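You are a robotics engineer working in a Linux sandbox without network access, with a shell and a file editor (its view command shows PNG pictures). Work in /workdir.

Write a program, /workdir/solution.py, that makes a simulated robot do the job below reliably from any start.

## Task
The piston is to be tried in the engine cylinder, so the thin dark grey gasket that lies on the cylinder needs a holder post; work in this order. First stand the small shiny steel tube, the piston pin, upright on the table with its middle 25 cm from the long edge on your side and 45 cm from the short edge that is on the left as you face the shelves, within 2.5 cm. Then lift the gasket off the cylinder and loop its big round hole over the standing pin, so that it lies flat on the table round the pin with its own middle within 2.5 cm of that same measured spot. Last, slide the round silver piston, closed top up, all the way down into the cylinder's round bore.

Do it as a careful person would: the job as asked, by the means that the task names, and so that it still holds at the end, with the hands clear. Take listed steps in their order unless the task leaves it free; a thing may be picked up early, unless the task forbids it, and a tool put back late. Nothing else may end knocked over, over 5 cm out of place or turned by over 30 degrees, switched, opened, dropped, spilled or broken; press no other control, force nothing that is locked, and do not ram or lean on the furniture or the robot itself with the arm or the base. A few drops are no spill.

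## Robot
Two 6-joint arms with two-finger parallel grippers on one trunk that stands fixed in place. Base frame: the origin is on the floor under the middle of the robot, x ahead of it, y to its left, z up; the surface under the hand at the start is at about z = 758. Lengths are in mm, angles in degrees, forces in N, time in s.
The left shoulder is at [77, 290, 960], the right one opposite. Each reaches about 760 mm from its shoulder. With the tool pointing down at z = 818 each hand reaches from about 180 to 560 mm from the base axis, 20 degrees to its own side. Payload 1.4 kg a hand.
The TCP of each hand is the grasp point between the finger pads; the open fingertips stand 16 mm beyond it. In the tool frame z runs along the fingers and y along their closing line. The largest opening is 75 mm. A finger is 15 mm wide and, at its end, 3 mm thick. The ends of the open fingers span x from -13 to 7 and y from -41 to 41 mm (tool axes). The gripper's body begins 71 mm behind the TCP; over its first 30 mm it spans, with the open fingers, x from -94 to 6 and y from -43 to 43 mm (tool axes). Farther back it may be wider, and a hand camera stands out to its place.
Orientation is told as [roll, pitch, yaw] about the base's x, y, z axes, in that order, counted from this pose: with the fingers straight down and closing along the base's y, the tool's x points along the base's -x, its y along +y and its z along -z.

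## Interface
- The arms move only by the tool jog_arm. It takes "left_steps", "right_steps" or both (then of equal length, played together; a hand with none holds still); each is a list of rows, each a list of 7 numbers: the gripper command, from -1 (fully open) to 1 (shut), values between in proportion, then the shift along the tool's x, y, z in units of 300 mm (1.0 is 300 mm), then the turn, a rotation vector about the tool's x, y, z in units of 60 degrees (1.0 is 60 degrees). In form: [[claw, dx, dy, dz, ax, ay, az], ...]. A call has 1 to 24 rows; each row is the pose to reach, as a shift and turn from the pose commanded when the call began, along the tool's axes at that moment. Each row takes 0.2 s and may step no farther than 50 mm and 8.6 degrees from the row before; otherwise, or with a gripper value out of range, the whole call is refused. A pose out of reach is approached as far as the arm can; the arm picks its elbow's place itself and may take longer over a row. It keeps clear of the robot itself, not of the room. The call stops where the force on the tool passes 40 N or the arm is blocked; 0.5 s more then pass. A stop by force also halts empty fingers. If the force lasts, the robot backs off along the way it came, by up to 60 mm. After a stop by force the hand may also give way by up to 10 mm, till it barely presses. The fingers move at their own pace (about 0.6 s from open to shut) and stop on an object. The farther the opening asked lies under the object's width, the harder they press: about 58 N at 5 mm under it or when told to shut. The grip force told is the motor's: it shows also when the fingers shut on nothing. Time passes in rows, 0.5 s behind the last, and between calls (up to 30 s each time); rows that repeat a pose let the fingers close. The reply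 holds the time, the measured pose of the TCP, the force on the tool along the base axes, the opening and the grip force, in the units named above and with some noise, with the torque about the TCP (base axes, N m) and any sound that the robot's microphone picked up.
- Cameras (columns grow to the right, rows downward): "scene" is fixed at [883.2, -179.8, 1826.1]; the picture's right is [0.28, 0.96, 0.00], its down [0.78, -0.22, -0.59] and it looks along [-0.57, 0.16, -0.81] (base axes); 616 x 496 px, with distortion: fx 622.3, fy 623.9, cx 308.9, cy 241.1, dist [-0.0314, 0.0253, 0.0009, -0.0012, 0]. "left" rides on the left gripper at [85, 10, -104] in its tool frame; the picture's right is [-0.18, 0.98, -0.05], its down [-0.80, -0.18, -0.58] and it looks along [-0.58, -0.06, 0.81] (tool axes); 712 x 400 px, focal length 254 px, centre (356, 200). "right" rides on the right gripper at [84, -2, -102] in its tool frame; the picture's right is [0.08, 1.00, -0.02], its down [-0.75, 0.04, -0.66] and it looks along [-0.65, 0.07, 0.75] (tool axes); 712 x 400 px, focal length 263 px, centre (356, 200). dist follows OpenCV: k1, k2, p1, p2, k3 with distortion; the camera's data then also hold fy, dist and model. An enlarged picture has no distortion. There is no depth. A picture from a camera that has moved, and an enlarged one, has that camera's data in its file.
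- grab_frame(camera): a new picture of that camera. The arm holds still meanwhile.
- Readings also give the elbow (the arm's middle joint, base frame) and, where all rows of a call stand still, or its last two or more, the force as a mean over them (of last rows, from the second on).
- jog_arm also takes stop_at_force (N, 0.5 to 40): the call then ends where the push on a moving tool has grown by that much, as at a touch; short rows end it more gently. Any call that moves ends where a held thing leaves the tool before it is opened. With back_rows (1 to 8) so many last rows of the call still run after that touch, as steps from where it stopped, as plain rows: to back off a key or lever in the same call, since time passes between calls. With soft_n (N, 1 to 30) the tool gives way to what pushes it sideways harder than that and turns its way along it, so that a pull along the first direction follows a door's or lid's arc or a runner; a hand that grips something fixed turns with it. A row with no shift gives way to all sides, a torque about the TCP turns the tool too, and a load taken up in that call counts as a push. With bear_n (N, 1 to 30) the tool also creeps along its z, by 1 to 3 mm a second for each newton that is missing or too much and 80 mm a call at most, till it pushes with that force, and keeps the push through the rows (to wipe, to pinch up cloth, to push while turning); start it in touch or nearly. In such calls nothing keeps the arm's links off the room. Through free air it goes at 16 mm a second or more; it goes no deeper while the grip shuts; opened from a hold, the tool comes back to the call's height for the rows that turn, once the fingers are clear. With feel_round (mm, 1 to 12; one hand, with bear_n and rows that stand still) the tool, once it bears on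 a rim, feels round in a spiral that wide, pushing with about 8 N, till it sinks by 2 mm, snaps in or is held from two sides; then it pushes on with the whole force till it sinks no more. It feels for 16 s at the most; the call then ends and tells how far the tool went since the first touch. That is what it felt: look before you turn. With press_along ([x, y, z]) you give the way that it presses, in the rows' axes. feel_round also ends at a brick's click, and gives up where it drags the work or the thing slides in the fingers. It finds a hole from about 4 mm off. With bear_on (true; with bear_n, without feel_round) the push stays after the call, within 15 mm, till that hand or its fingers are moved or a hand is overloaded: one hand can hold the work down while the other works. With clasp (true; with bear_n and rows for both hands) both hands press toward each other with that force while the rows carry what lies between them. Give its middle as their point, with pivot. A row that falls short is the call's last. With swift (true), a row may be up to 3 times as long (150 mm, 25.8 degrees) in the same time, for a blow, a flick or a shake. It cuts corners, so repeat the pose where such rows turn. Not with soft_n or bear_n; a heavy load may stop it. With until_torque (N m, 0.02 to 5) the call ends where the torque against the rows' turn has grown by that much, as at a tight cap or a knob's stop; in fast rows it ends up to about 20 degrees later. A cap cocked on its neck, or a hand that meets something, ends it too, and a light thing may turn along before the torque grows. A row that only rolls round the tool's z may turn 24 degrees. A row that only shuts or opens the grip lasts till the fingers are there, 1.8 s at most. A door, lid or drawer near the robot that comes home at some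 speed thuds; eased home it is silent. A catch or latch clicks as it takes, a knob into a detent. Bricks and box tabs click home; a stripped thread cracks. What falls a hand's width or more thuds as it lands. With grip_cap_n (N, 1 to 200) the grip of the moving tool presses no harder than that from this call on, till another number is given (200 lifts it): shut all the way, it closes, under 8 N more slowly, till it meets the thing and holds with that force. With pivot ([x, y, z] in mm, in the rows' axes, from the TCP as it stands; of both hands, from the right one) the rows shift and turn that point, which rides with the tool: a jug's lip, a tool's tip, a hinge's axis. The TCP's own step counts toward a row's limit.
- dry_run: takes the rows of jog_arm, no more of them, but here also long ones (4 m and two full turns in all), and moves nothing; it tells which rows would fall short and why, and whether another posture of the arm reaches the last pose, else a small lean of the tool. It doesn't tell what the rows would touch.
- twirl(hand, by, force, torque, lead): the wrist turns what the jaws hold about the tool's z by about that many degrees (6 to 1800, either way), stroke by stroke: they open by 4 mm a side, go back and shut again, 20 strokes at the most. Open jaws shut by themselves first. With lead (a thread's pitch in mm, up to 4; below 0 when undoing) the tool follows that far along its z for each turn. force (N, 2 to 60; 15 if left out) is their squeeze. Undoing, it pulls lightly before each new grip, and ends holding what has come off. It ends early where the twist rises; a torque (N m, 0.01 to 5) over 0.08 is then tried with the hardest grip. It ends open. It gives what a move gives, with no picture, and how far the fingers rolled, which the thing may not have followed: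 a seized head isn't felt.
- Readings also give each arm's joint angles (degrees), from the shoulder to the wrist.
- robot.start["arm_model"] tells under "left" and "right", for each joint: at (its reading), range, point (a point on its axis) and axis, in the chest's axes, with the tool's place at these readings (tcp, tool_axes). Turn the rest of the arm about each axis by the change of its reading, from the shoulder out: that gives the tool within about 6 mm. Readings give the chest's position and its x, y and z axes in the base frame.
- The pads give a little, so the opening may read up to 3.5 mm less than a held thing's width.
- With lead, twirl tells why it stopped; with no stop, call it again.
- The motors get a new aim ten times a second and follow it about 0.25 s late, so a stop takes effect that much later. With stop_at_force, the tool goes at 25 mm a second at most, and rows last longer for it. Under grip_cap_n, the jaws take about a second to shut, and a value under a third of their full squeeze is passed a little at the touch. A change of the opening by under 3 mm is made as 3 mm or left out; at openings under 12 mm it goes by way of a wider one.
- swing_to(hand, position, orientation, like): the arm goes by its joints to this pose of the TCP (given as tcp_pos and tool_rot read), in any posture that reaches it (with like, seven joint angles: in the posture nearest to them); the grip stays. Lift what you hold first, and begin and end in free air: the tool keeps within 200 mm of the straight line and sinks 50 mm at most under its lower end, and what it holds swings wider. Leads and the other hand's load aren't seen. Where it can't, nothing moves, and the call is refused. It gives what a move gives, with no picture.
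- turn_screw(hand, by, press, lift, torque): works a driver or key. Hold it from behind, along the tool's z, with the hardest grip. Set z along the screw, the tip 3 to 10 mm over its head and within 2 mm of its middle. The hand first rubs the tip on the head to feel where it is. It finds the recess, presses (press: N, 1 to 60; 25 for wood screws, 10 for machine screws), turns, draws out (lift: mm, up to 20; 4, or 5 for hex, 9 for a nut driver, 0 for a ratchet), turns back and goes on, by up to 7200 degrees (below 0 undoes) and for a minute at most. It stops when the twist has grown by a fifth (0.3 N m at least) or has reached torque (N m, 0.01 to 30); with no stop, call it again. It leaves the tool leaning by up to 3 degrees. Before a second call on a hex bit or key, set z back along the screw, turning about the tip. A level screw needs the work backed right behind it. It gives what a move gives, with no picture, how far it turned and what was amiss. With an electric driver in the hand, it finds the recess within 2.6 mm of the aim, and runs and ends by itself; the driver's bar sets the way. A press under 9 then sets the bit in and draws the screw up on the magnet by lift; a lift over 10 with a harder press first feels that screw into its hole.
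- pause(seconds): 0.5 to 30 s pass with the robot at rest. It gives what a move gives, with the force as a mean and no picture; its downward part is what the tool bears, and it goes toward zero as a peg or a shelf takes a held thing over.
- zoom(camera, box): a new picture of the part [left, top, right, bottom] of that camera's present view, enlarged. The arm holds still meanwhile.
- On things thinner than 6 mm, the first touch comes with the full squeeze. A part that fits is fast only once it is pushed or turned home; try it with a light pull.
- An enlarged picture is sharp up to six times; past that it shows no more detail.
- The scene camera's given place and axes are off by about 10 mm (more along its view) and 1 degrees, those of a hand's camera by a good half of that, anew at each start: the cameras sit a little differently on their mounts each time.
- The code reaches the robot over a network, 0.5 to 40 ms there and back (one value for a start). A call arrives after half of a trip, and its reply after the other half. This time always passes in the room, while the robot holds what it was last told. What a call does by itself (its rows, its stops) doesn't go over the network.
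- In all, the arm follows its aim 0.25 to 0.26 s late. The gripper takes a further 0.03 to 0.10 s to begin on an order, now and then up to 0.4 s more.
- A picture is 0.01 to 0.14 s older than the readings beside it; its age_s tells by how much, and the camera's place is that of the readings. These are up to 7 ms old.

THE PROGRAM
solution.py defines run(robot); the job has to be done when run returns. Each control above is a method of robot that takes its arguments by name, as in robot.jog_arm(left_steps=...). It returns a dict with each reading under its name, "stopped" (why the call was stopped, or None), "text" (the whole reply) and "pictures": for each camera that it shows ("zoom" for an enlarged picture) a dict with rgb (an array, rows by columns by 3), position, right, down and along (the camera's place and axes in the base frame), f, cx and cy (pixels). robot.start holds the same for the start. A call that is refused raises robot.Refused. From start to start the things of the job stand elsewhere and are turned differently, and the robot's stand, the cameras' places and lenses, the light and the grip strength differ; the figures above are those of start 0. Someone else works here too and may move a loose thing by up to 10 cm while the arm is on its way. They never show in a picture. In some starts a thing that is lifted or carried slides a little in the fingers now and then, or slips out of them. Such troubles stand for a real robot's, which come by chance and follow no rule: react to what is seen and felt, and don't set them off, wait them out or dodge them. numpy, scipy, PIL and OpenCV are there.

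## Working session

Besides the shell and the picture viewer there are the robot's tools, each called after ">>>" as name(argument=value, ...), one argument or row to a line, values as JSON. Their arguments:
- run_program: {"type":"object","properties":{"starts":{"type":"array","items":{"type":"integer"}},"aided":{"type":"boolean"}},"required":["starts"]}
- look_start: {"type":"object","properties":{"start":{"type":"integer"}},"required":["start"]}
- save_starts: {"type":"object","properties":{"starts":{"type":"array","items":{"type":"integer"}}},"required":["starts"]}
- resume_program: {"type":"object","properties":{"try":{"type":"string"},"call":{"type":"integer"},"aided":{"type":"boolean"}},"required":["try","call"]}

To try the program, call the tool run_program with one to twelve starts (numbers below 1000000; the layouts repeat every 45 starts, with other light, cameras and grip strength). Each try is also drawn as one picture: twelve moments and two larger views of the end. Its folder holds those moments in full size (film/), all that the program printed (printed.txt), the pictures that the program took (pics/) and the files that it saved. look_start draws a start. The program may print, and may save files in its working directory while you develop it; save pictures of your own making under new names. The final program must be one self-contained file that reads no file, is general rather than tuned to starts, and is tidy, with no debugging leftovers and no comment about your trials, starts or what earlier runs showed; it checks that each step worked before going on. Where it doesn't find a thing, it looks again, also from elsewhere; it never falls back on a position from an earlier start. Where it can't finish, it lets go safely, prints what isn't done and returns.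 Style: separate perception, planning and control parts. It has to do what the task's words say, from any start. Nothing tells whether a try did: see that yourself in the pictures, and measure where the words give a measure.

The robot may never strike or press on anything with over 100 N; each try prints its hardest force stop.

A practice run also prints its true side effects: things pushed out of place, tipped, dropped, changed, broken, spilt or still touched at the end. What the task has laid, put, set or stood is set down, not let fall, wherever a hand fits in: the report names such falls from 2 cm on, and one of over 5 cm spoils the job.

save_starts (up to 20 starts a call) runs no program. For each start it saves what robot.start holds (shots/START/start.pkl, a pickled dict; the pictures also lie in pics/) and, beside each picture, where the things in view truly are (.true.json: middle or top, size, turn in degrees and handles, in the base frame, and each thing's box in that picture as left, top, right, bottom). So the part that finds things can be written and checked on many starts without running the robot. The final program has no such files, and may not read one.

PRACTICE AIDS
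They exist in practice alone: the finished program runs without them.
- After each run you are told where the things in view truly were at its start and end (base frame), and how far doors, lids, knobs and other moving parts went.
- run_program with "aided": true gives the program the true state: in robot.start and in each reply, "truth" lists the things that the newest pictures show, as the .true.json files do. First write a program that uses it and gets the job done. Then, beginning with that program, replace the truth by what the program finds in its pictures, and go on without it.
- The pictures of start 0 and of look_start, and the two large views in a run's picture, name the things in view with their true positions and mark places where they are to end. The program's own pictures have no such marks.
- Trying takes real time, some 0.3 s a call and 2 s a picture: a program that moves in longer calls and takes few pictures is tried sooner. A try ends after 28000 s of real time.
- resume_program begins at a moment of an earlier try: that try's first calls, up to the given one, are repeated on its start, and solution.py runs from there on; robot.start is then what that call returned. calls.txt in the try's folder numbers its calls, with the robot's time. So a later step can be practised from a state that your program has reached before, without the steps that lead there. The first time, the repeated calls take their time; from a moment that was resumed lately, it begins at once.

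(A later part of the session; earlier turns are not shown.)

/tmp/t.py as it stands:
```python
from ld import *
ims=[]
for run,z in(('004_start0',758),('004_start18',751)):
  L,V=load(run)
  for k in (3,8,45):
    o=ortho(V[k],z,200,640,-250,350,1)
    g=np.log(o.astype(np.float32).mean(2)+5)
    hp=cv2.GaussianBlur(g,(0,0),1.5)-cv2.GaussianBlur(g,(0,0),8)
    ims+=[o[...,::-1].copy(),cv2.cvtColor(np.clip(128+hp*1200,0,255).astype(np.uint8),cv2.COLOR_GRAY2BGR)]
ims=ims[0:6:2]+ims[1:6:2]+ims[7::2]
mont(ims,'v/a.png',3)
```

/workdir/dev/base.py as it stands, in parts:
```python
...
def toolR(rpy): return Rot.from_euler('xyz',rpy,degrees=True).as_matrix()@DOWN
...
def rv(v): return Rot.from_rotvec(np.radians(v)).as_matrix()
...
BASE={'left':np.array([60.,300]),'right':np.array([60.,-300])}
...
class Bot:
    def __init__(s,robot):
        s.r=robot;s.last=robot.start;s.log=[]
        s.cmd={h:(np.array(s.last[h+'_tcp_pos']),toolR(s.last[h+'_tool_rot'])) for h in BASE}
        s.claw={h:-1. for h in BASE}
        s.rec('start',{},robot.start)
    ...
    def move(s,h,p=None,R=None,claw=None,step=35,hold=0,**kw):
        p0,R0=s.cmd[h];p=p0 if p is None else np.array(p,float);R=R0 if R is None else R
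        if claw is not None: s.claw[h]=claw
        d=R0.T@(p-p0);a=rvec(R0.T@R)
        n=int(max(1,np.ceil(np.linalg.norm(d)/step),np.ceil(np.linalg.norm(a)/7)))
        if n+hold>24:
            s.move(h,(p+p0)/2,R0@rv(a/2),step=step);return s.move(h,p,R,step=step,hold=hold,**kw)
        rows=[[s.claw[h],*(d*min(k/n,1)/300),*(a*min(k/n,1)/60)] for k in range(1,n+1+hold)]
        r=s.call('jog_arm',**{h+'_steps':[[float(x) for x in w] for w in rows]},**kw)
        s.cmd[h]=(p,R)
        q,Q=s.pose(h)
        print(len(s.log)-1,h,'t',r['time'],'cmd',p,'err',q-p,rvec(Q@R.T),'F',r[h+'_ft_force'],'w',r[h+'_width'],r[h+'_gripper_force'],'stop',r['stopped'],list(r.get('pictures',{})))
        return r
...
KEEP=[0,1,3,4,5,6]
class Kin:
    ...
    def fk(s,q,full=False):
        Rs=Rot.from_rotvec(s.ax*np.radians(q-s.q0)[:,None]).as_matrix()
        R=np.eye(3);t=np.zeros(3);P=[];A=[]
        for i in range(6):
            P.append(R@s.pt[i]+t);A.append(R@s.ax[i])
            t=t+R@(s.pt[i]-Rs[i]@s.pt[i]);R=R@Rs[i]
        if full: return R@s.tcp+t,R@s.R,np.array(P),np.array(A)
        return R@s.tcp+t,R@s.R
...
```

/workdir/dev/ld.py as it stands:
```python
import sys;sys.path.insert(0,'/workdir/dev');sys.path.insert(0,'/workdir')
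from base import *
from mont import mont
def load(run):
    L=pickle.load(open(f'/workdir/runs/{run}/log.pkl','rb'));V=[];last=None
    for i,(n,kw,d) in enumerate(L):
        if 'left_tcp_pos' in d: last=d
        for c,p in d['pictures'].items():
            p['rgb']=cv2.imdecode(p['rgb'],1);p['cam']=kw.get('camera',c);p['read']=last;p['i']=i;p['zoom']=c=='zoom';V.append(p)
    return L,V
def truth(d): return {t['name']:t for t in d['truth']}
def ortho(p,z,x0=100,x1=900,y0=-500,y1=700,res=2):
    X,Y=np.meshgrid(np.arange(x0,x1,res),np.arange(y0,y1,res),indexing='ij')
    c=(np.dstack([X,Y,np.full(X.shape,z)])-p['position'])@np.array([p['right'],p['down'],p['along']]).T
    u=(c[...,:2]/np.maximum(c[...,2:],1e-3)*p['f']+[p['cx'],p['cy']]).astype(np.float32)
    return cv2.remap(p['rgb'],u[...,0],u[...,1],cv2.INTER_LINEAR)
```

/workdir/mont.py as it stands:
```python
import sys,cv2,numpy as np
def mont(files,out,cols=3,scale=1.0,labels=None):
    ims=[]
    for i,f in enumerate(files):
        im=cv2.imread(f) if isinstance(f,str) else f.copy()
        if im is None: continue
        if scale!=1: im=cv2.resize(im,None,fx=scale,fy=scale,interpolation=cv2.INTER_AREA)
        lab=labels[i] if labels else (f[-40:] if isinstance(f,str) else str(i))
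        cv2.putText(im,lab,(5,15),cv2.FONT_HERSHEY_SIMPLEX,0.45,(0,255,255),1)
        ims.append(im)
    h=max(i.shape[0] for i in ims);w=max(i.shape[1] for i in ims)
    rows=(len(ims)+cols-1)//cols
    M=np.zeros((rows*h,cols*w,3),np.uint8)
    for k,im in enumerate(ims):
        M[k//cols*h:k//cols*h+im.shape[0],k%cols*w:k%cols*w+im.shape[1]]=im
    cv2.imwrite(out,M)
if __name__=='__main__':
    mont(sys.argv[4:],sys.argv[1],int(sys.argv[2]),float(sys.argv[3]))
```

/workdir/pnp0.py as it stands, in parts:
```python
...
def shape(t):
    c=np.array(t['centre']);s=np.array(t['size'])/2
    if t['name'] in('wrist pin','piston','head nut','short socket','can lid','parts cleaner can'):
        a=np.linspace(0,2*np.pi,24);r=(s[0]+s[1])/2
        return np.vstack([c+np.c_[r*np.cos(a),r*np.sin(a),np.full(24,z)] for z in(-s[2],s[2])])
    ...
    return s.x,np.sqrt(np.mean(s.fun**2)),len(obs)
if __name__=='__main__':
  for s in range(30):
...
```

View /workdir/v/a.png

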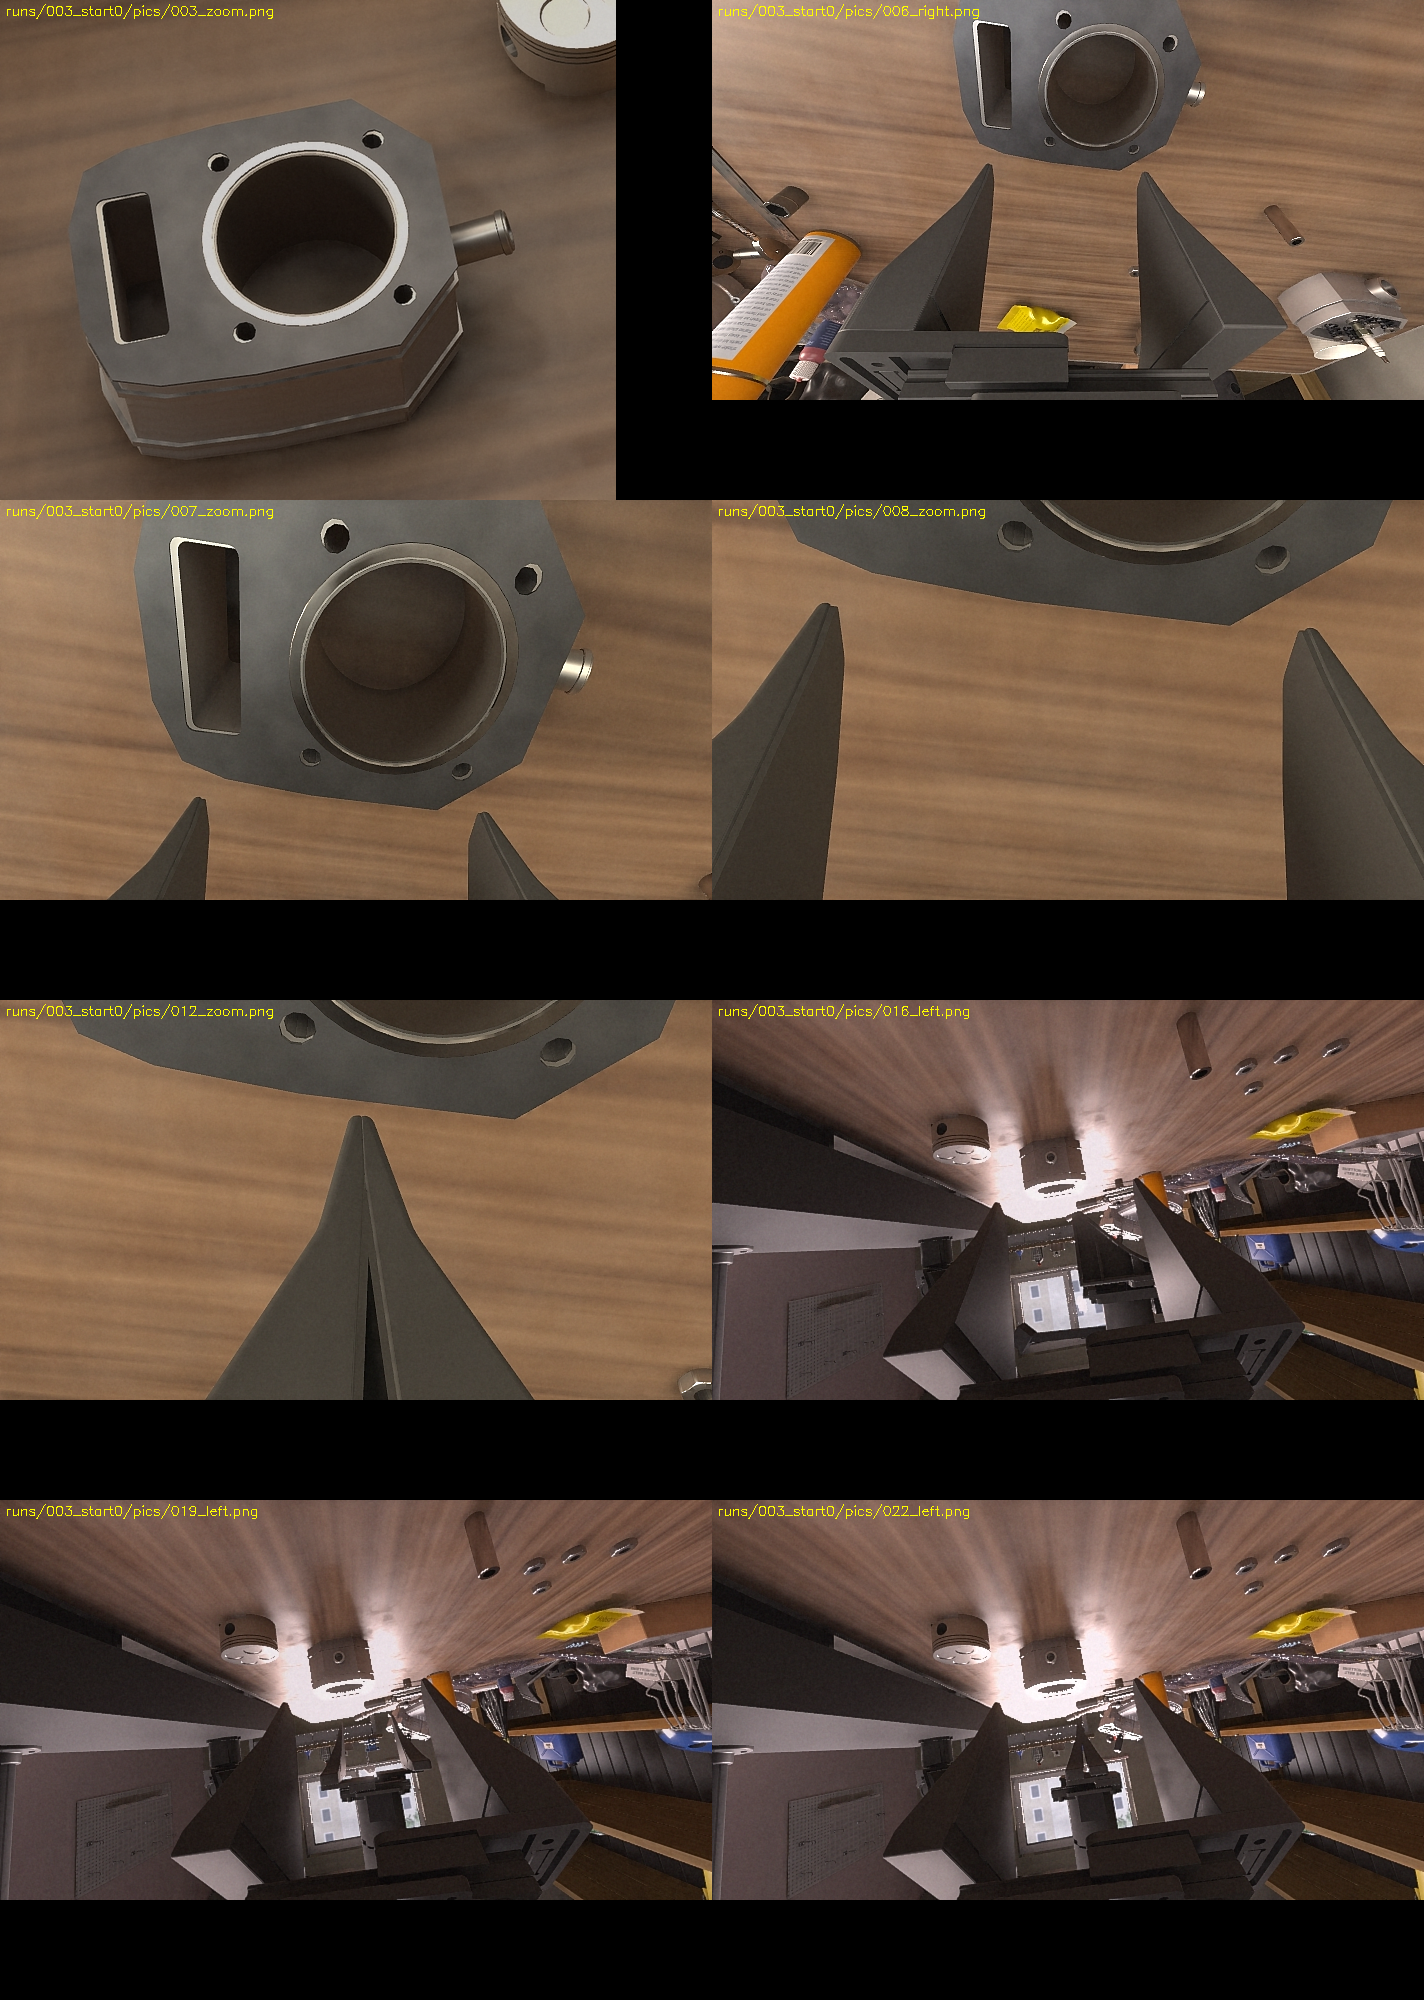

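```bash
cd /workdir && cp /tmp/t.py dev/t.py && rm v/a.png && python3 dev/t.py
```

```text
(no output)
```

View /workdir/v/a.png

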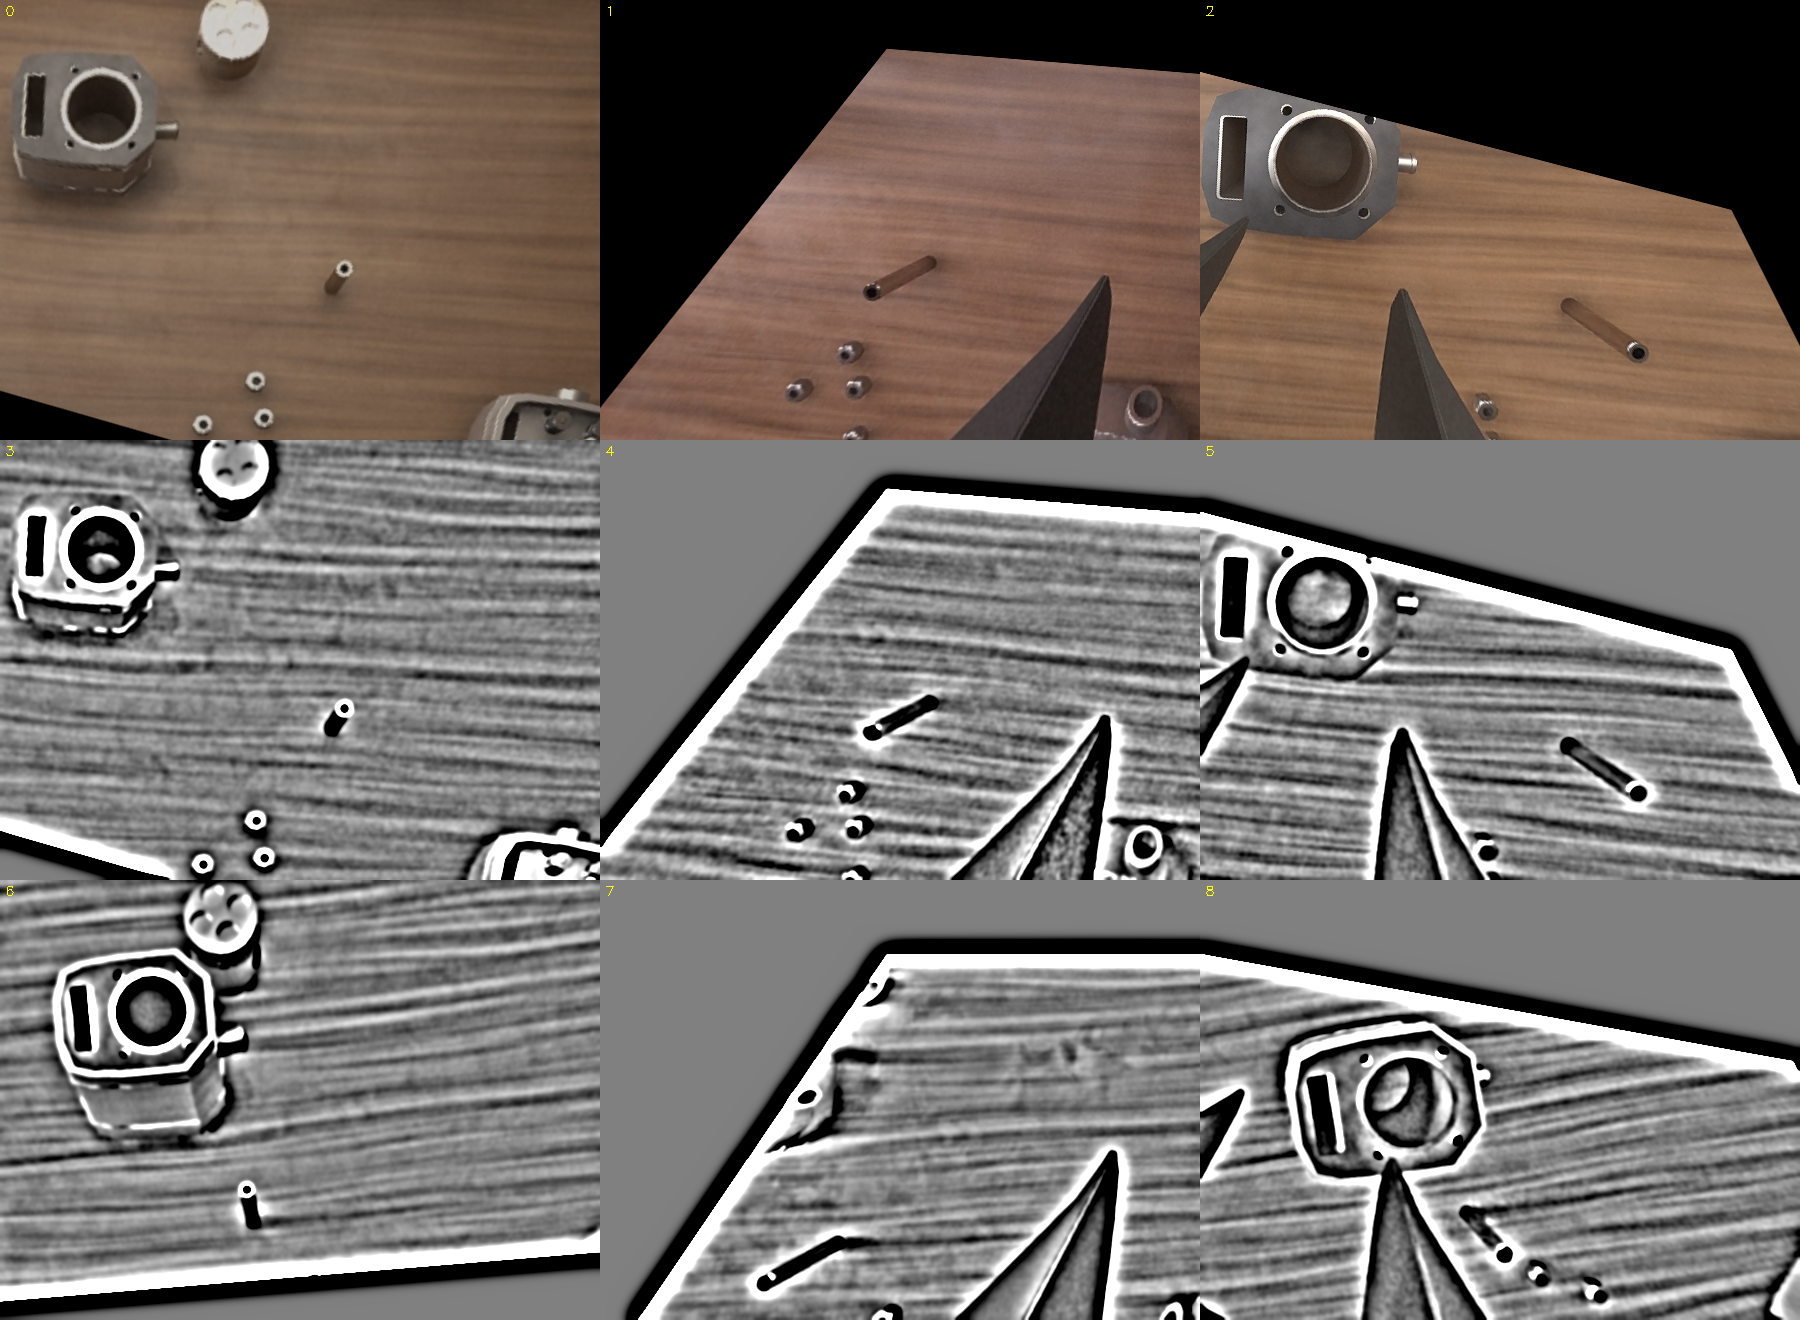

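```bash
cd /workdir && cat > dev/ba.py <<'E'
from ld import *
import sys
RES=1.5;X0,Y0=100,-560;NX,NY=500,850
class View:
    def __init__(s,p,K):
        s.cam=p['cam'];s.rgb=p['rgb'];s.K=np.array([[p['f'],0,p['cx']-.5],[0,p.get('fy',p['f']),p['cy']-.5],[0,0,1]])
        if 'dist' in p: s.rgb=cv2.undistort(s.rgb,s.K,np.array(p['dist']))
        s.R0=Rot.from_matrix(np.array([p['right'],p['down'],p['along']]).T).as_matrix();s.p0=np.array(p['position'])
        s.R,s.p=s.R0,s.p0
        s.mask=np.ones(s.rgb.shape[:2],np.uint8)
        if s.cam!='scene':
            d=p['read'];h=s.cam;s.q=np.array(d[h+'_joint angles'])[KEEP];s.tcp=np.array(d[h+'_tcp_pos']);s.T=toolR(d[h+'_tool_rot'])
            _,_,s.P,s.A=K[h].fk(s.q,True)
            s.F=np.r_[d[h+'_ft_force'],d[h+'_torque']]
            for sg in(1,-1):
                pts=np.array([[x,sg*y,z] for x,y,z in[(12,30,24),(12,48,24),(-18,30,24),(-18,48,24),(12,78,-62),(12,30,-62),(-90,30,-50),(-90,60,-50)]])
                cv2.fillConvexPoly(s.mask,cv2.convexHull(s.proj(s.tcp+pts@s.T.T).astype(np.int32)),0)
            pts=np.array([[x,y,z] for x in(12,-94) for y in(-78,78) for z in(-55,-110)])
            cv2.fillConvexPoly(s.mask,cv2.convexHull(s.proj(s.tcp+pts@s.T.T).astype(np.int32)),0)
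    def proj(s,X):
        c=(np.atleast_2d(X)-s.p)@s.R@s.K.T;return c[:,:2]/c[:,2:]
    def rays(s,u): return np.c_[u,np.ones(len(u))]@np.linalg.inv(s.K).T@s.R.T
    def H(s,z): return s.K@s.R.T@np.array([[0,RES,X0-s.p[0]],[RES,0,Y0-s.p[1]],[0,0,z-s.p[2]]])
    def grain(s,z):
        H=s.H(z);s.Hm=H
        g=np.log(s.rgb.astype(np.float32).mean(2)+8)
        ok=s.mask*(s.rgb.max(2)<250)
        w=lambda a:cv2.warpPerspective(a,H,(NY,NX),flags=cv2.INTER_LINEAR|cv2.WARP_INVERSE_MAP)
        g=w(cv2.GaussianBlur(g,(0,0),0.6));m=w(ok.astype(np.float32))>0.99
        x=X0+RES*np.arange(NX)[:,None]-s.p[0];y=Y0+RES*np.arange(NY)[None]-s.p[1];h=s.p[2]-z
        m&=(x*s.R[0,2]+y*s.R[1,2]-h*s.R[2,2]>10)&((x*x+y*y+h*h)/h/s.K[0,0]<4)
        m=m.astype(np.float32);B=lambda a,k:cv2.GaussianBlur(a,(0,0),k)
        hp=B(g*m,1)/(B(m,1)+1e-6)-B(g*m,4)/(B(m,4)+1e-6)
        m=cv2.erode((m*(abs(hp)<0.16)).astype(np.float32),np.ones((7,7)))
        hp=(B(g*m,1)/(B(m,1)+1e-6)-B(g*m,4)/(B(m,4)+1e-6))*m
        s.g=hp;s.m=m
def match(a,b,rad,half=18,stride=24,thr=0.65):
    cov=cv2.boxFilter(a.m*b.m,-1,(2*half+1,2*half+1));out=[]
    e=half+rad
    for i,j in np.argwhere(cov[e:-e:stride,e:-e:stride]>0.9)*stride+e:
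        t=a.g[i-half:i+half+1,j-half:j+half+1]
        c=cv2.matchTemplate(b.g[i-e:i+e+1,j-e:j+e+1],t,cv2.TM_CCOEFF_NORMED)
        _,mx,_,(u,v)=cv2.minMaxLoc(c)
        if mx<thr or min(u,v)==0 or max(u,v)==2*rad: continue
        n=c[v-1:v+2,u-1:u+2].astype(float)
        Hs=-np.array([[n[1,0]+n[1,2]-2*n[1,1],(n[0,0]+n[2,2]-n[0,2]-n[2,0])/4],[(n[0,0]+n[2,2]-n[0,2]-n[2,0])/4,n[0,1]+n[2,1]-2*n[1,1]]])
        ev,E=np.linalg.eigh(Hs)
        if ev[0]<=1e-4: continue
        d=np.clip(np.linalg.solve(Hs,[(n[1,2]-n[1,0])/2,(n[2,1]-n[0,1])/2]),-1,1)
        sig=np.sqrt((1-mx)/ev/40+0.08**2)*RES
        out.append([j,i,j+u-rad+d[0],i+v-rad+d[1],*(E[::-1].T/sig[:,None]).ravel()])
    if len(out)<5: return None
    o=np.array(out)
    f=lambda H,x:cv2.perspectiveTransform(x[None],H)[0]
    return f(a.Hm,o[:,:2]),f(b.Hm,o[:,2:4]),o[:,4:].reshape(-1,2,2)
def skew(v):
    S=np.zeros(v.shape[:-1]+(3,3));S[...,0,1]=-v[...,2];S[...,0,2]=v[...,1];S[...,1,2]=-v[...,0];return S-np.swapaxes(S,-1,-2)
def back(v,u,z):
    d=v.rays(u);t=(z-v.p[2])/d[:,2];X=v.p+t[:,None]*d
    M=np.zeros((len(u),2,3));M[:,0,0]=M[:,1,1]=1;M[:,:,2]=-d[:,:2]/d[:,2:]
    return X[:,:2],np.concatenate([M,-M@skew(t[:,None]*d)*np.pi/180,-M[:,:,2:]],2)
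def normal(V,M,z,c):
    n=6*len(V)+1;A=np.zeros((n,n));g=np.zeros(n);rs=[]
    for (i,j),(ua,ub,W) in M.items():
        Xa,Ja=back(V[i],ua,z);Xb,Jb=back(V[j],ub,z)
        r=(W@(Xa-Xb)[...,None])[...,0];J=W@np.concatenate([Ja[...,:6],-Jb[...,:6],Ja[...,6:]-Jb[...,6:]],2)
        w=1/(1+(r**2).sum(1)/c**2);rs.append(r)
        J=(J*np.sqrt(w)[:,None,None]).reshape(-1,13);r=(r*np.sqrt(w)[:,None]).ravel()
        k=np.r_[6*i:6*i+6,6*j:6*j+6,n-1];A[np.ix_(k,k)]+=J.T@J;g[k]+=J.T@r
    return A,g,np.vstack(rs)
def torque(v):
    ms=[(1.0,(v.P[1]+v.P[2])/2,1),(0.5,v.P[2],1),(0.7,(v.P[2]+v.P[3])/2,2),(0.4,v.P[3],2),(0.4,v.P[4],3),(0.4,v.P[5],4),(0.5,v.tcp+v.T@[-44,0,-90],5)]
    return np.array([sum(m*np.cross(c-v.P[i],[0,0,-9.81e-3])@v.A[i] for m,c,l in ms if l>=i) for i in range(6)])
NP=18
def pose(v,th,e):
    if v.cam=='scene': return v.p0+e[:3],rv(e[3:])@v.R0
    t=th[:NP] if v.cam=='left' else th[NP:]
    dq=t[:6]+t[12:18]*v.tau
    p=v.p0+v.T@t[6:9];R=rv(v.T@t[9:12])@v.R0
    Q=rv(v.A*dq[:,None])
    for i in range(5,-1,-1): p=v.P[i]+Q[i]@(p-v.P[i]);R=Q[i]@R
    return p+e[:3],rv(e[3:])@R
def solve(V,M,x,free,z0,cs,zs=10):
    N=len(V);n=2*NP+6*N+1
    sig=np.r_[np.tile([2]*6+[4]*3+[1]*3+[.01,.2,.2,.5,.5,.01],2),np.concatenate([[10]*3+[1]*3 if v.cam=='scene' else [free*4]*3+[free]*3 for v in V]),zs]
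    for c in cs:
        G=np.zeros((6*N+1,n));G[:,2*NP:]=np.eye(6*N+1)
        for i,v in enumerate(V):
            v.p,v.R=pose(v,x[:2*NP],x[2*NP+6*i:][:6])
            if v.cam=='scene':continue
            o=0 if v.cam=='left' else NP
            Jq=np.vstack([np.cross(v.A,v.p-v.P).T*np.pi/180,v.A.T])
            G[6*i:6*i+6,o:o+6]=Jq;G[6*i:6*i+6,o+12:o+18]=Jq*v.tau;G[6*i:6*i+3,o+6:o+9]=v.T;G[6*i+3:6*i+6,o+9:o+12]=v.T
        A,g,r=normal(V,M,z0+x[-1],c)
        x-=np.linalg.solve(G.T@A@G+np.diag(sig**-2.),G.T@g+x/sig**2)
    for i,v in enumerate(V): v.p,v.R=pose(v,x[:2*NP],x[2*NP+6*i:][:6])
    print('matches',len(r),'med',np.median(abs(r),0),'inl',(np.linalg.norm(r,axis=1)<4).mean().round(2),'z',round(z0+x[-1],1))
if __name__=='__main__':
    np.set_printoptions(precision=2)
    run=sys.argv[1];L,P=load(run);K={h:Kin(L[0][2],h) for h in BASE}
    V=[View(p,K) for p in P[3:]];N=len(V)
    for v in V[1:]: v.tau=torque(v)
    x=np.zeros(2*NP+6*N+1);z0=760
    for rad,mode,free,cs in((20,0,.1,[30,20,10,5,3,3,3]),(16,1,.1,[10,5,3,3]),(10,1,.2,[5,3,3]),(5,1,.5,[3,3,3]),(4,1,.5,[3,3,3])):
        t0=time.time()
        for v in V: v.grain(z0+x[-1])
        M={}
        for i in range(N):
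            for j in range(i+1,N):
                if mode==0 and not(V[i].cam==V[j].cam and j-i<4):continue
                if mode==1 and not(i==0 or j-i<4 or (i+j)%5==0):continue
                m=match(V[i],V[j],rad)
                if m is not None: M[i,j]=m
        solve(V,M,x,free,z0,cs);print('  ',len(M),sum(len(m[0]) for k,m in M.items() if k[0]==0),time.time()-t0)
    print(x[:NP]);print(x[NP:2*NP]);E=x[2*NP:-1].reshape(-1,6);print('scene',E[0]);print('resid rms',E[1:31].std(0),E[31:].std(0))
    for v in V: del v.g,v.m
    pickle.dump((x,[v.__dict__ for v in V]),open(f'/workdir/v/ba_{run}.pkl','wb'))
E
for r in 0 18; do python3 dev/ba.py 004_start$r; done
```

```text
matches 4822 med [0.7  0.64] inl 0.88 z 757.6
   159 0 2.732534170150757
matches 10923 med [1.   0.54] inl 0.81 z 759.8
   442 2195 7.047946453094482
matches 12062 med [0.88 0.56] inl 0.88 z 765.3
   458 2573 6.248175859451294
matches 11083 med [0.82 0.73] inl 0.93 z 790.0
   454 2152 5.147512674331665
matches 9649 med [0.75 0.41] inl 0.96 z 785.7
   448 1733 4.704958200454712
[ 1.09 -3.63  0.41  0.16 -0.78  3.08 -2.68 -1.91  2.48 -0.34 -0.1  -0.77  0.    0.15 -0.05  0.56  0.43  0.  ]
[ 2.77 -0.47 -1.68  1.74  2.54  0.03 -9.14 -2.01  4.97  0.78 -0.18  2.14  0.    0.    0.09  0.58  0.03 -0.  ]
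scene [-34.99  17.48 -65.46   0.43   0.49   0.27]
resid rms [4.47 3.83 3.   0.38 0.28 0.17] [6.03 3.67 1.97 0.39 0.47 0.22]
matches 4154 med [0.72 0.91] inl 0.85 z 758.3
   147 0 2.0486910343170166
matches 8380 med [0.77 0.85] inl 0.79 z 759.9
   328 972 5.992477178573608
matches 8491 med [0.68 0.72] inl 0.82 z 766.9
   308 1172 5.2448365688323975
matches 7844 med [0.57 0.53] inl 0.96 z 785.9
   302 958 4.514826059341431
matches 7124 med [0.59 0.64] inl 0.96 z 782.6
   298 855 4.060159206390381
[-0.11 -1.84 -0.78  9.08  1.51  3.08  0.78 -2.59 -7.95 -0.52 -0.36  0.72  0.    0.05 -0.11  1.11  0.37 -0.  ]
[ 8.64 -2.68 -1.07  2.32 -0.35  0.5  -5.72 10.12 -0.3   0.15  0.47  4.51  0.    0.08  0.    0.56 -0.02  0.  ]
scene [-51.5   19.68   1.39  -1.12   0.03  -0.69]
resid rms [4.14 3.13 2.55 0.18 0.13 0.15] [2.77 2.46 2.2  0.29 0.13 0.2 ]
```

```bash
cd /workdir && python3 - <<'E'
s=open('dev/ba.py').read()
s=s.replace("Xb,Jb=back(V[j],ub,z)","Xb,_=back(V[j],ub,z);_,Jb=back(V[j],V[j].proj(np.c_[Xa,np.full(len(Xa),z)]),z)")
open('dev/ba.py','w').write(s)
E
for r in 0 8 18; do python3 dev/ba.py 004_start$r; done
```

```text
matches 4822 med [0.71 0.69] inl 0.88 z 755.2
   159 0 2.2648518085479736
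matches 12476 med [0.87 0.45] inl 0.81 z 757.0
   455 2838 6.346506357192993
matches 12102 med [0.8  0.39] inl 0.87 z 757.8
   454 2627 5.57424783706665
matches 11222 med [0.71 0.39] inl 0.96 z 759.2
   450 2007 4.835197687149048
matches 11041 med [0.7  0.38] inl 0.97 z 759.3
   452 1903 4.614611387252808
[ 0.63 -0.65 -0.63 -2.15 -0.45  2.49 -2.22 -1.12  0.53  0.05  0.31 -0.48  0.    0.05  0.1   0.26  0.16 -0.  ]
[ 0.07 -0.6  -0.06 -0.3   2.97 -0.53 -3.36 -5.51  7.67 -0.24  0.12  0.64  0.    0.03  0.06  0.26  0.02 -0.  ]
scene [ -1.84 -12.22 -16.05   0.45  -0.2   -0.24]
resid rms [0.49 0.72 1.2  0.38 0.18 0.16] [0.4  0.68 0.42 0.17 0.09 0.17]
matches 5646 med [0.78 0.65] inl 0.85 z 761.9
   159 0 2.0506646633148193
matches 12014 med [0.92 0.53] inl 0.83 z 763.1
   467 1366 6.366182327270508
matches 11963 med [0.86 0.46] inl 0.88 z 763.7
   476 1459 5.657299995422363
matches 11238 med [0.77 0.43] inl 0.95 z 763.7
   470 1173 4.940664052963257
matches 10864 med [0.74 0.43] inl 0.97 z 763.7
   469 1102 4.678798675537109
[-1.43 -0.17 -0.44  1.51 -1.26 -0.25 -2.6  -1.18  4.19 -0.34  0.74  0.22  0.    0.04  0.13  0.43  0.16  0.  ]
[ 1.3  -0.59  0.22 -0.74  1.03 -1.59 -2.96 -1.64  6.06  0.36  0.26 -0.12  0.    0.03  0.04  0.32  0.05 -0.  ]
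scene [-10.74  20.76   9.58   0.07   0.44   2.69]
resid rms [0.44 0.68 0.83 0.29 0.15 0.15] [0.45 0.75 0.43 0.17 0.09 0.15]
matches 4154 med [0.73 0.94] inl 0.84 z 755.6
   147 0 1.9166905879974365
matches 10531 med [0.82 1.01] inl 0.8 z 759.7
   399 2149 5.745683670043945
matches 11411 med [0.71 0.67] inl 0.89 z 760.1
   439 2188 5.178066253662109
matches 10886 med [0.61 0.41] inl 0.97 z 758.4
   441 1904 4.690162897109985
matches 10949 med [0.6  0.33] inl 0.97 z 758.5
   441 1968 4.408639669418335
[-2.1   0.29 -1.68  7.13  1.66  2.54  1.53 -3.42 -8.45 -0.44 -0.06  0.45  0.    0.01  0.04  0.76  0.23 -0.  ]
[ 2.11 -1.59  0.02  0.04 -0.03  4.23 -3.28  3.3  -0.23 -0.1   0.75  0.72  0.    0.06  0.01  0.24 -0.03  0.  ]
scene [-7.83 37.44  4.17 -1.11  0.04  1.01]
resid rms [2.07 0.92 0.51 0.19 0.14 0.13] [0.93 0.86 1.02 0.29 0.11 0.2 ]
```

```bash
cd /workdir && python3 - <<'E'
s=open('dev/ba.py').read()
s=s.replace("z0=760","z0=truth(L[0][2])['folding table top']['top'][2]-.3").replace("zs=10","zs=.1").replace("(5,1,.5,[3,3,3]),(4,1,.5,[3,3,3]))","(8,1,.5,[3,3,3]),(8,1,.5,[2,2,2,2]),(8,1,.5,[2,2,2,2]))")
s=s.replace("    for v in V: del v.g,v.m","    pickle.dump(M,open(f'/workdir/v/M_{run}.pkl','wb'))\n    for v in V: del v.g,v.m")
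open('dev/ba.py','w').write(s)
E
for r in 0 8 18; do python3 dev/ba.py 004_start$r | tail -6; done; python3 -c "import matplotlib; print(matplotlib.__version__)"; echo $PYTHONPATH; ls $PYTHONPATH | head -40
```

```text
matches 11782 med [0.76 0.38] inl 0.9 z 757.7
   456 2455 5.221124172210693
[ 0.6  -0.56 -0.49 -2.39 -0.47  2.48 -1.91 -1.09  0.87  0.03  0.3  -0.48  0.    0.05  0.11  0.31  0.16  0.  ]
[ 0.07 -0.47  0.01 -0.5   2.94 -0.56 -3.23 -5.52  8.01 -0.22  0.13  0.64  0.    0.03  0.07  0.28  0.03 -0.  ]
scene [ -1.79 -11.81 -16.62   0.45  -0.23  -0.19]
resid rms [0.47 0.74 1.17 0.38 0.15 0.17] [0.46 0.67 0.39 0.18 0.09 0.17]
matches 13215 med [0.97 0.45] inl 0.86 z 762.7
   476 2812 5.731185436248779
[-1.46 -0.1  -0.28  1.28 -1.39 -0.23 -2.29 -1.07  4.66 -0.37  0.74  0.26  0.    0.03  0.13  0.47  0.17  0.  ]
[ 1.26 -0.57  0.31 -0.73  1.21 -1.58 -2.9  -1.4   5.65  0.35  0.28 -0.21  0.    0.03  0.03  0.27  0.03 -0.  ]
scene [-11.13  21.82   7.26  -0.51   0.47   3.21]
resid rms [0.52 0.67 0.6  0.29 0.14 0.14] [0.47 0.91 0.69 0.16 0.09 0.18]
matches 11049 med [0.62 0.33] inl 0.94 z 750.7
   440 2014 4.940314769744873
[-2.18  0.72 -1.25  6.01  1.67  2.53  2.15 -3.29 -6.87 -0.41 -0.04  0.5   0.   -0.01  0.11  0.81  0.26 -0.  ]
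[ 1.97 -1.16  0.56 -1.05 -0.05  3.98 -2.42  3.65  1.25 -0.12  0.71  0.82  0.    0.05  0.07  0.29  0.02  0.  ]
scene [-5.64 37.8  -1.78 -1.12  0.02  1.04]
resid rms [2.32 0.97 0.58 0.2  0.15 0.13] [1.35 0.81 0.96 0.3  0.1  0.2 ]
  File "<string>", line 1, in <module>
    import matplotlib; print(matplotlib.__version__)
    ^^^^^^^^^^^^^^^^^
ModuleNotFoundError: No module named 'matplotlib'
```

```bash
cd /workdir && cat > dev/t.py <<'E'
from ld import *
np.set_printoptions(precision=2)
def scat(x,y,lab,c=None,W=220,H=150):
    im=np.full((H,W,3),255,np.uint8);x=np.array(x);y=np.array(y)
    for k,(a,b) in enumerate(zip(x,y)):
        cv2.circle(im,(int(10+(W-20)*(a-x.min())/(np.ptp(x)+1e-9)),int(H/2-(b-y.mean())*H/2.6)),2,(0,0,255) if c is not None and c[k]>0 else (255,0,0),-1)
    x0=int(10+(W-20)*(0-x.min())/(np.ptp(x)+1e-9))
    if 0<x0<W: cv2.line(im,(x0,0),(x0,H),(180,180,180))
    cv2.rectangle(im,(0,0),(W-1,H-1),0);cv2.putText(im,lab+' %.1f..%.1f'%(x.min(),x.max()),(3,H-4),0,0.4,0);return im
ims=[]
for run in('004_start0','004_start8','004_start18'):
    x,V=pickle.load(open(f'v/ba_{run}.pkl','rb'))
    for h,o in(('left',0),('right',18)):
        t=x[o:o+18];D=[];TA=[];Q=[]
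        for i,v in enumerate(V):
            if v['cam']!=h: continue
            Jq=np.vstack([np.cross(v['A'],v['p']-v['P']).T*np.pi/180,v['A'].T])
            D.append(np.linalg.solve(Jq,x[36+6*i:][:6])+t[12:]*v['tau']);TA.append(v['tau']);Q.append(v['q'])
        D=np.array(D);TA=np.array(TA);Q=np.array(Q);dq=np.diff(Q,axis=0,prepend=Q[:1])
        for j in range(6): ims.append(scat(TA[:,j] if j else Q[:,0],D[:,j],f'{h[0]} j{j+1}',dq[:,j]))
        ims.append(scat(Q[:,4],D[:,4],'q5',dq[:,4]));ims.append(scat(Q[:,5],D[:,5],'q6',dq[:,5]))
mont(ims,'v/a.png',8,labels=['']*len(ims))
E
python3 dev/t.py
```

```text
(no output)
```

View /workdir/v/a.png

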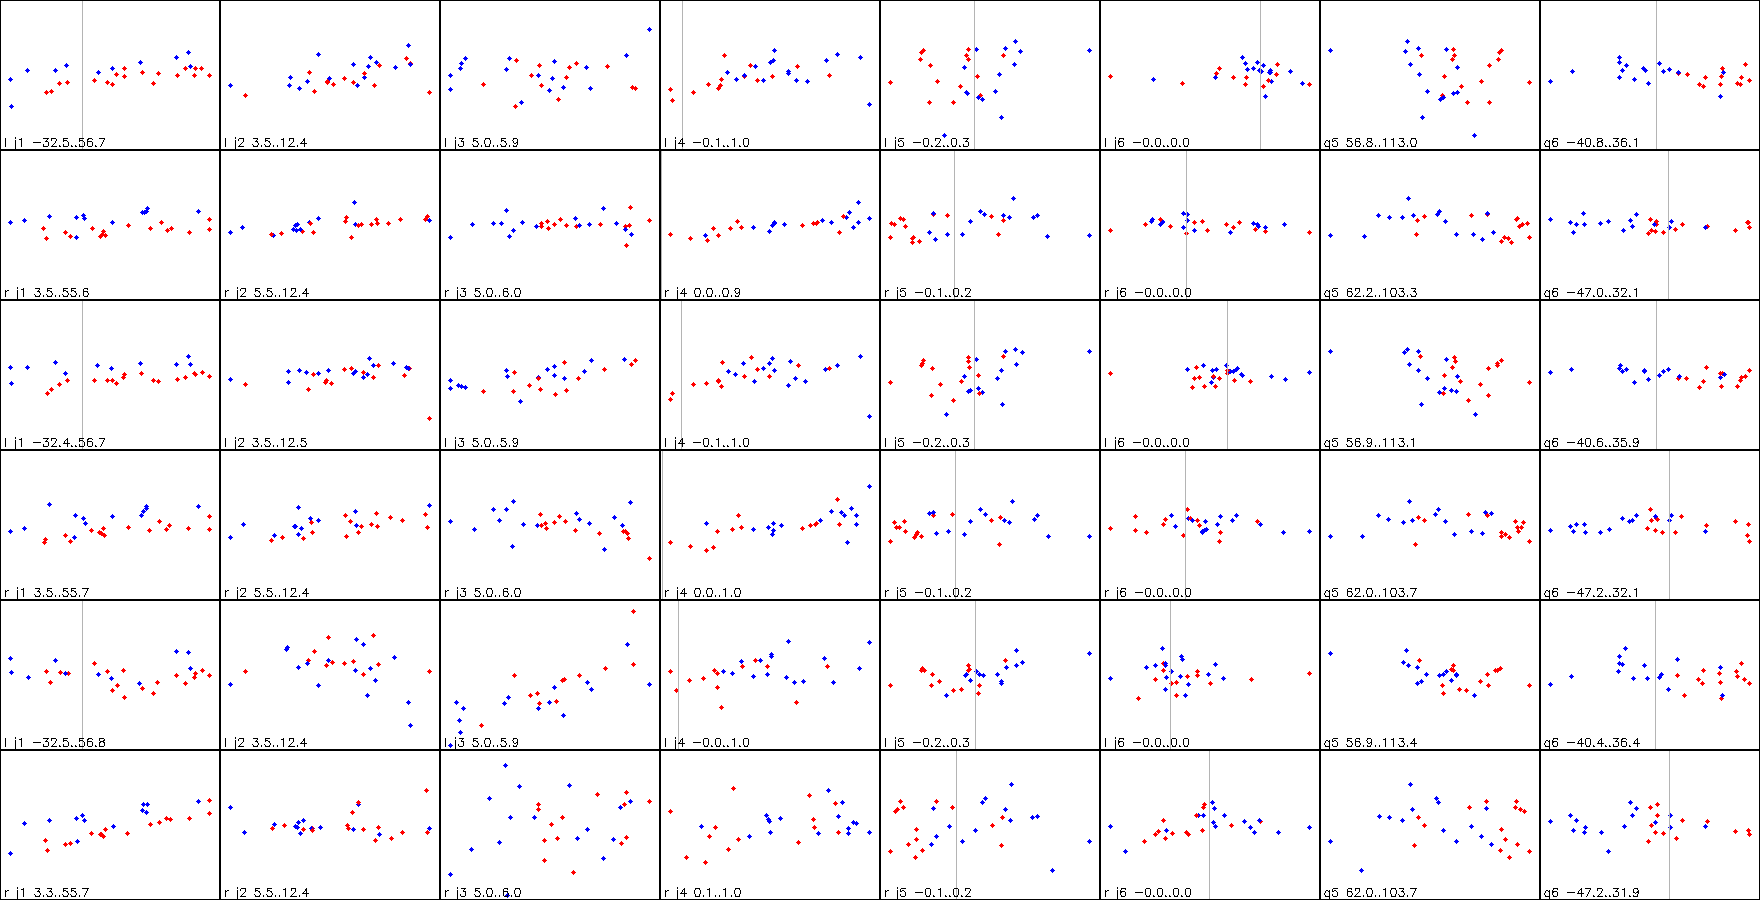

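```bash
cd /workdir && cat > dev/t.py <<'E'
from ld import *
from ba import skew
np.set_printoptions(precision=2)
for run in('004_start0','004_start8','004_start18'):
    x,V=pickle.load(open(f'v/ba_{run}.pkl','rb'))
    for h,o in(('left',0),('right',18)):
        t=x[o:o+18];Y=[];G={k:[] for k in('off','mount','sag','base','dir','gsign','gain','scale','fr')};qp=None
        for i,v in enumerate(V):
            if v['cam']!=h: continue
            Jq=np.vstack([np.cross(v['A'],v['p']-v['P']).T*np.pi/180,v['A'].T])
            Y.append(x[36+6*i:][:6])
            G['off'].append(Jq);G['mount'].append(np.kron(np.eye(2),v['T']));G['sag'].append(Jq*v['tau'])
            B=np.eye(6);B[:3,3:]=-skew(v['p']-v['P'][0])*np.pi/180;G['base'].append(B)
            G['dir'].append(Jq*np.sign(v['q']-(qp if qp is not None else v['q'])));qp=v['q']
            G['gsign'].append(Jq*np.tanh(v['tau']/0.03));G['gain'].append(Jq*(v['q']-[0,40,70,40,90,0])/100)
            G['scale'].append(np.r_[v['p']-[400,0,758],0,0,0][:,None]/100)
            tq=np.cross(v['A'],v['tcp']-v['P'])@v['F'][:3]/1000+v['A']@v['F'][3:]
            G['fr'].append(Jq*tq)
        W=np.array([1,1,1,3,3,3.])
        for keys in(['off','mount','sag'],['off','mount','sag','base','scale'],['off','mount','sag','base','scale','dir'],['off','mount','sag','base','scale','dir','gsign'],['off','mount','sag','base','scale','dir','gain']):
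            A=(np.concatenate([np.array(G[k]) for k in keys],2)*W[:,None]).reshape(180,-1);y=(np.array(Y)*W).ravel();w=np.ones(180)
            for _ in range(5):
                s=np.linalg.solve(A.T@(A*w[:,None])+np.eye(A.shape[1])*.01,A.T@(y*w));r=y-A@s;w=1/(1+r**2)
            print(run,h,keys[-1],1.48*np.median(abs(r.reshape(-1,6)),0)/W, 'mount' if len(keys)==3 else '',(s[6:12]+t[6:12]) if len(keys)==3 else s[-7:] if len(keys)==5 else s[-6:])
E
python3 dev/t.py
```

```text
004_start0 left sag [0.32 0.75 1.32 0.51 0.14 0.22] mount [-2.24 -0.55  1.25  0.11  0.31 -0.33]
004_start0 left scale [0.37 0.48 0.38 0.09 0.07 0.2 ]  [ 1.73  0.97  0.93  0.21 -0.96 -0.01 -0.03]
004_start0 left dir [0.18 0.44 0.34 0.06 0.08 0.05]  [-0.13 -0.01 -0.02 -0.   -0.06 -0.03]
004_start0 left gsign [0.13 0.47 0.35 0.07 0.06 0.05]  [ 0.    0.38  0.61  0.13  0.05 -0.22]
004_start0 left gain [0.18 0.44 0.34 0.06 0.06 0.05]  [-0.09 -0.76 -0.13 -0.17  0.39  0.05]
004_start0 right sag [0.3  0.72 0.37 0.25 0.08 0.2 ] mount [-3.2  -4.98  9.58 -0.26  0.12  1.06]
004_start0 right scale [0.42 0.66 0.26 0.09 0.08 0.19]  [ 1.6  -0.35 -0.4   0.02 -0.73  0.03  0.03]
004_start0 right dir [0.12 0.26 0.18 0.04 0.04 0.03]  [-0.14 -0.03 -0.   -0.   -0.04 -0.04]
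004_start0 right gsign [0.12 0.22 0.16 0.03 0.03 0.03]  [ 0.    0.28 -0.03  0.81  0.03  0.22]
004_start0 right gain [0.12 0.27 0.14 0.05 0.04 0.03]  [ 0.07 -0.89  0.1   0.09 -0.71 -0.03]
004_start8 left sag [0.35 0.55 0.56 0.37 0.14 0.19] mount [-2.52  0.64  6.04 -0.47  0.76  1.06]
004_start8 left scale [0.35 0.46 0.24 0.09 0.11 0.17]  [ 1.58  0.55 -1.53  0.04 -0.66 -0.02 -0.1 ]
004_start8 left dir [0.23 0.28 0.3  0.06 0.07 0.06]  [-0.13 -0.02  0.01 -0.02 -0.06 -0.02]
004_start8 left gsign [0.21 0.27 0.28 0.05 0.05 0.06]  [ 0.    0.13 -0.11  0.11  0.06 -0.31]
004_start8 left gain [0.25 0.26 0.31 0.06 0.07 0.04]  [ 0.1  -0.28 -0.03  0.01 -0.18 -0.04]
004_start8 right sag [0.29 1.03 0.73 0.18 0.06 0.22] mount [-2.76 -2.34  6.53  0.34  0.31 -0.64]
004_start8 right scale [0.5  0.78 0.26 0.08 0.1  0.2 ]  [ 0.31 -0.32  0.4  -0.22 -0.6  -0.03  0.34]
004_start8 right dir [0.11 0.25 0.25 0.06 0.05 0.05]  [-0.16 -0.03 -0.02 -0.01 -0.06 -0.02]
004_start8 right gsign [0.12 0.24 0.24 0.05 0.05 0.04]  [0.   0.41 0.08 0.47 0.02 0.4 ]
004_start8 right gain [0.11 0.23 0.22 0.06 0.05 0.04]  [ 0.02 -0.25  0.08  0.14 -0.53 -0.08]
004_start18 left sag [1.26 1.26 0.55 0.19 0.16 0.13] mount [ 0.72  0.6  -8.13 -0.42  0.    2.15]
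004_start18 left scale [0.36 0.37 0.38 0.08 0.12 0.17]  [ 2.6   1.72 -5.4  -0.08 -0.33 -0.15 -0.03]
004_start18 left dir [0.35 0.29 0.44 0.05 0.08 0.07]  [-0.12 -0.04  0.03  0.02 -0.1  -0.02]
004_start18 left gsign [0.32 0.32 0.46 0.06 0.09 0.07]  [ 0.   -0.21 -0.19  0.08 -0.   -0.16]
004_start18 left gain [0.25 0.26 0.4  0.05 0.09 0.05]  [ 0.17 -1.01 -0.12  0.64  0.06 -0.13]
004_start18 right sag [1.17 0.92 0.98 0.43 0.07 0.26] mount [-2.49  9.09  1.56 -0.18  0.87  3.62]
004_start18 right scale [0.44 0.55 0.26 0.06 0.09 0.19]  [ 1.88 -5.17 -0.6  -0.03 -1.21  0.23  0.03]
004_start18 right dir [0.16 0.22 0.17 0.04 0.04 0.03]  [-0.15 -0.03 -0.01 -0.01 -0.05 -0.02]
004_start18 right gsign [0.14 0.19 0.15 0.03 0.03 0.03]  [ 0.    0.84 -0.22  1.77  0.1   0.43]
004_start18 right gain [0.15 0.2  0.15 0.03 0.05 0.04]  [-0.11 -1.23  0.11  0.22 -0.7  -0.05]
```

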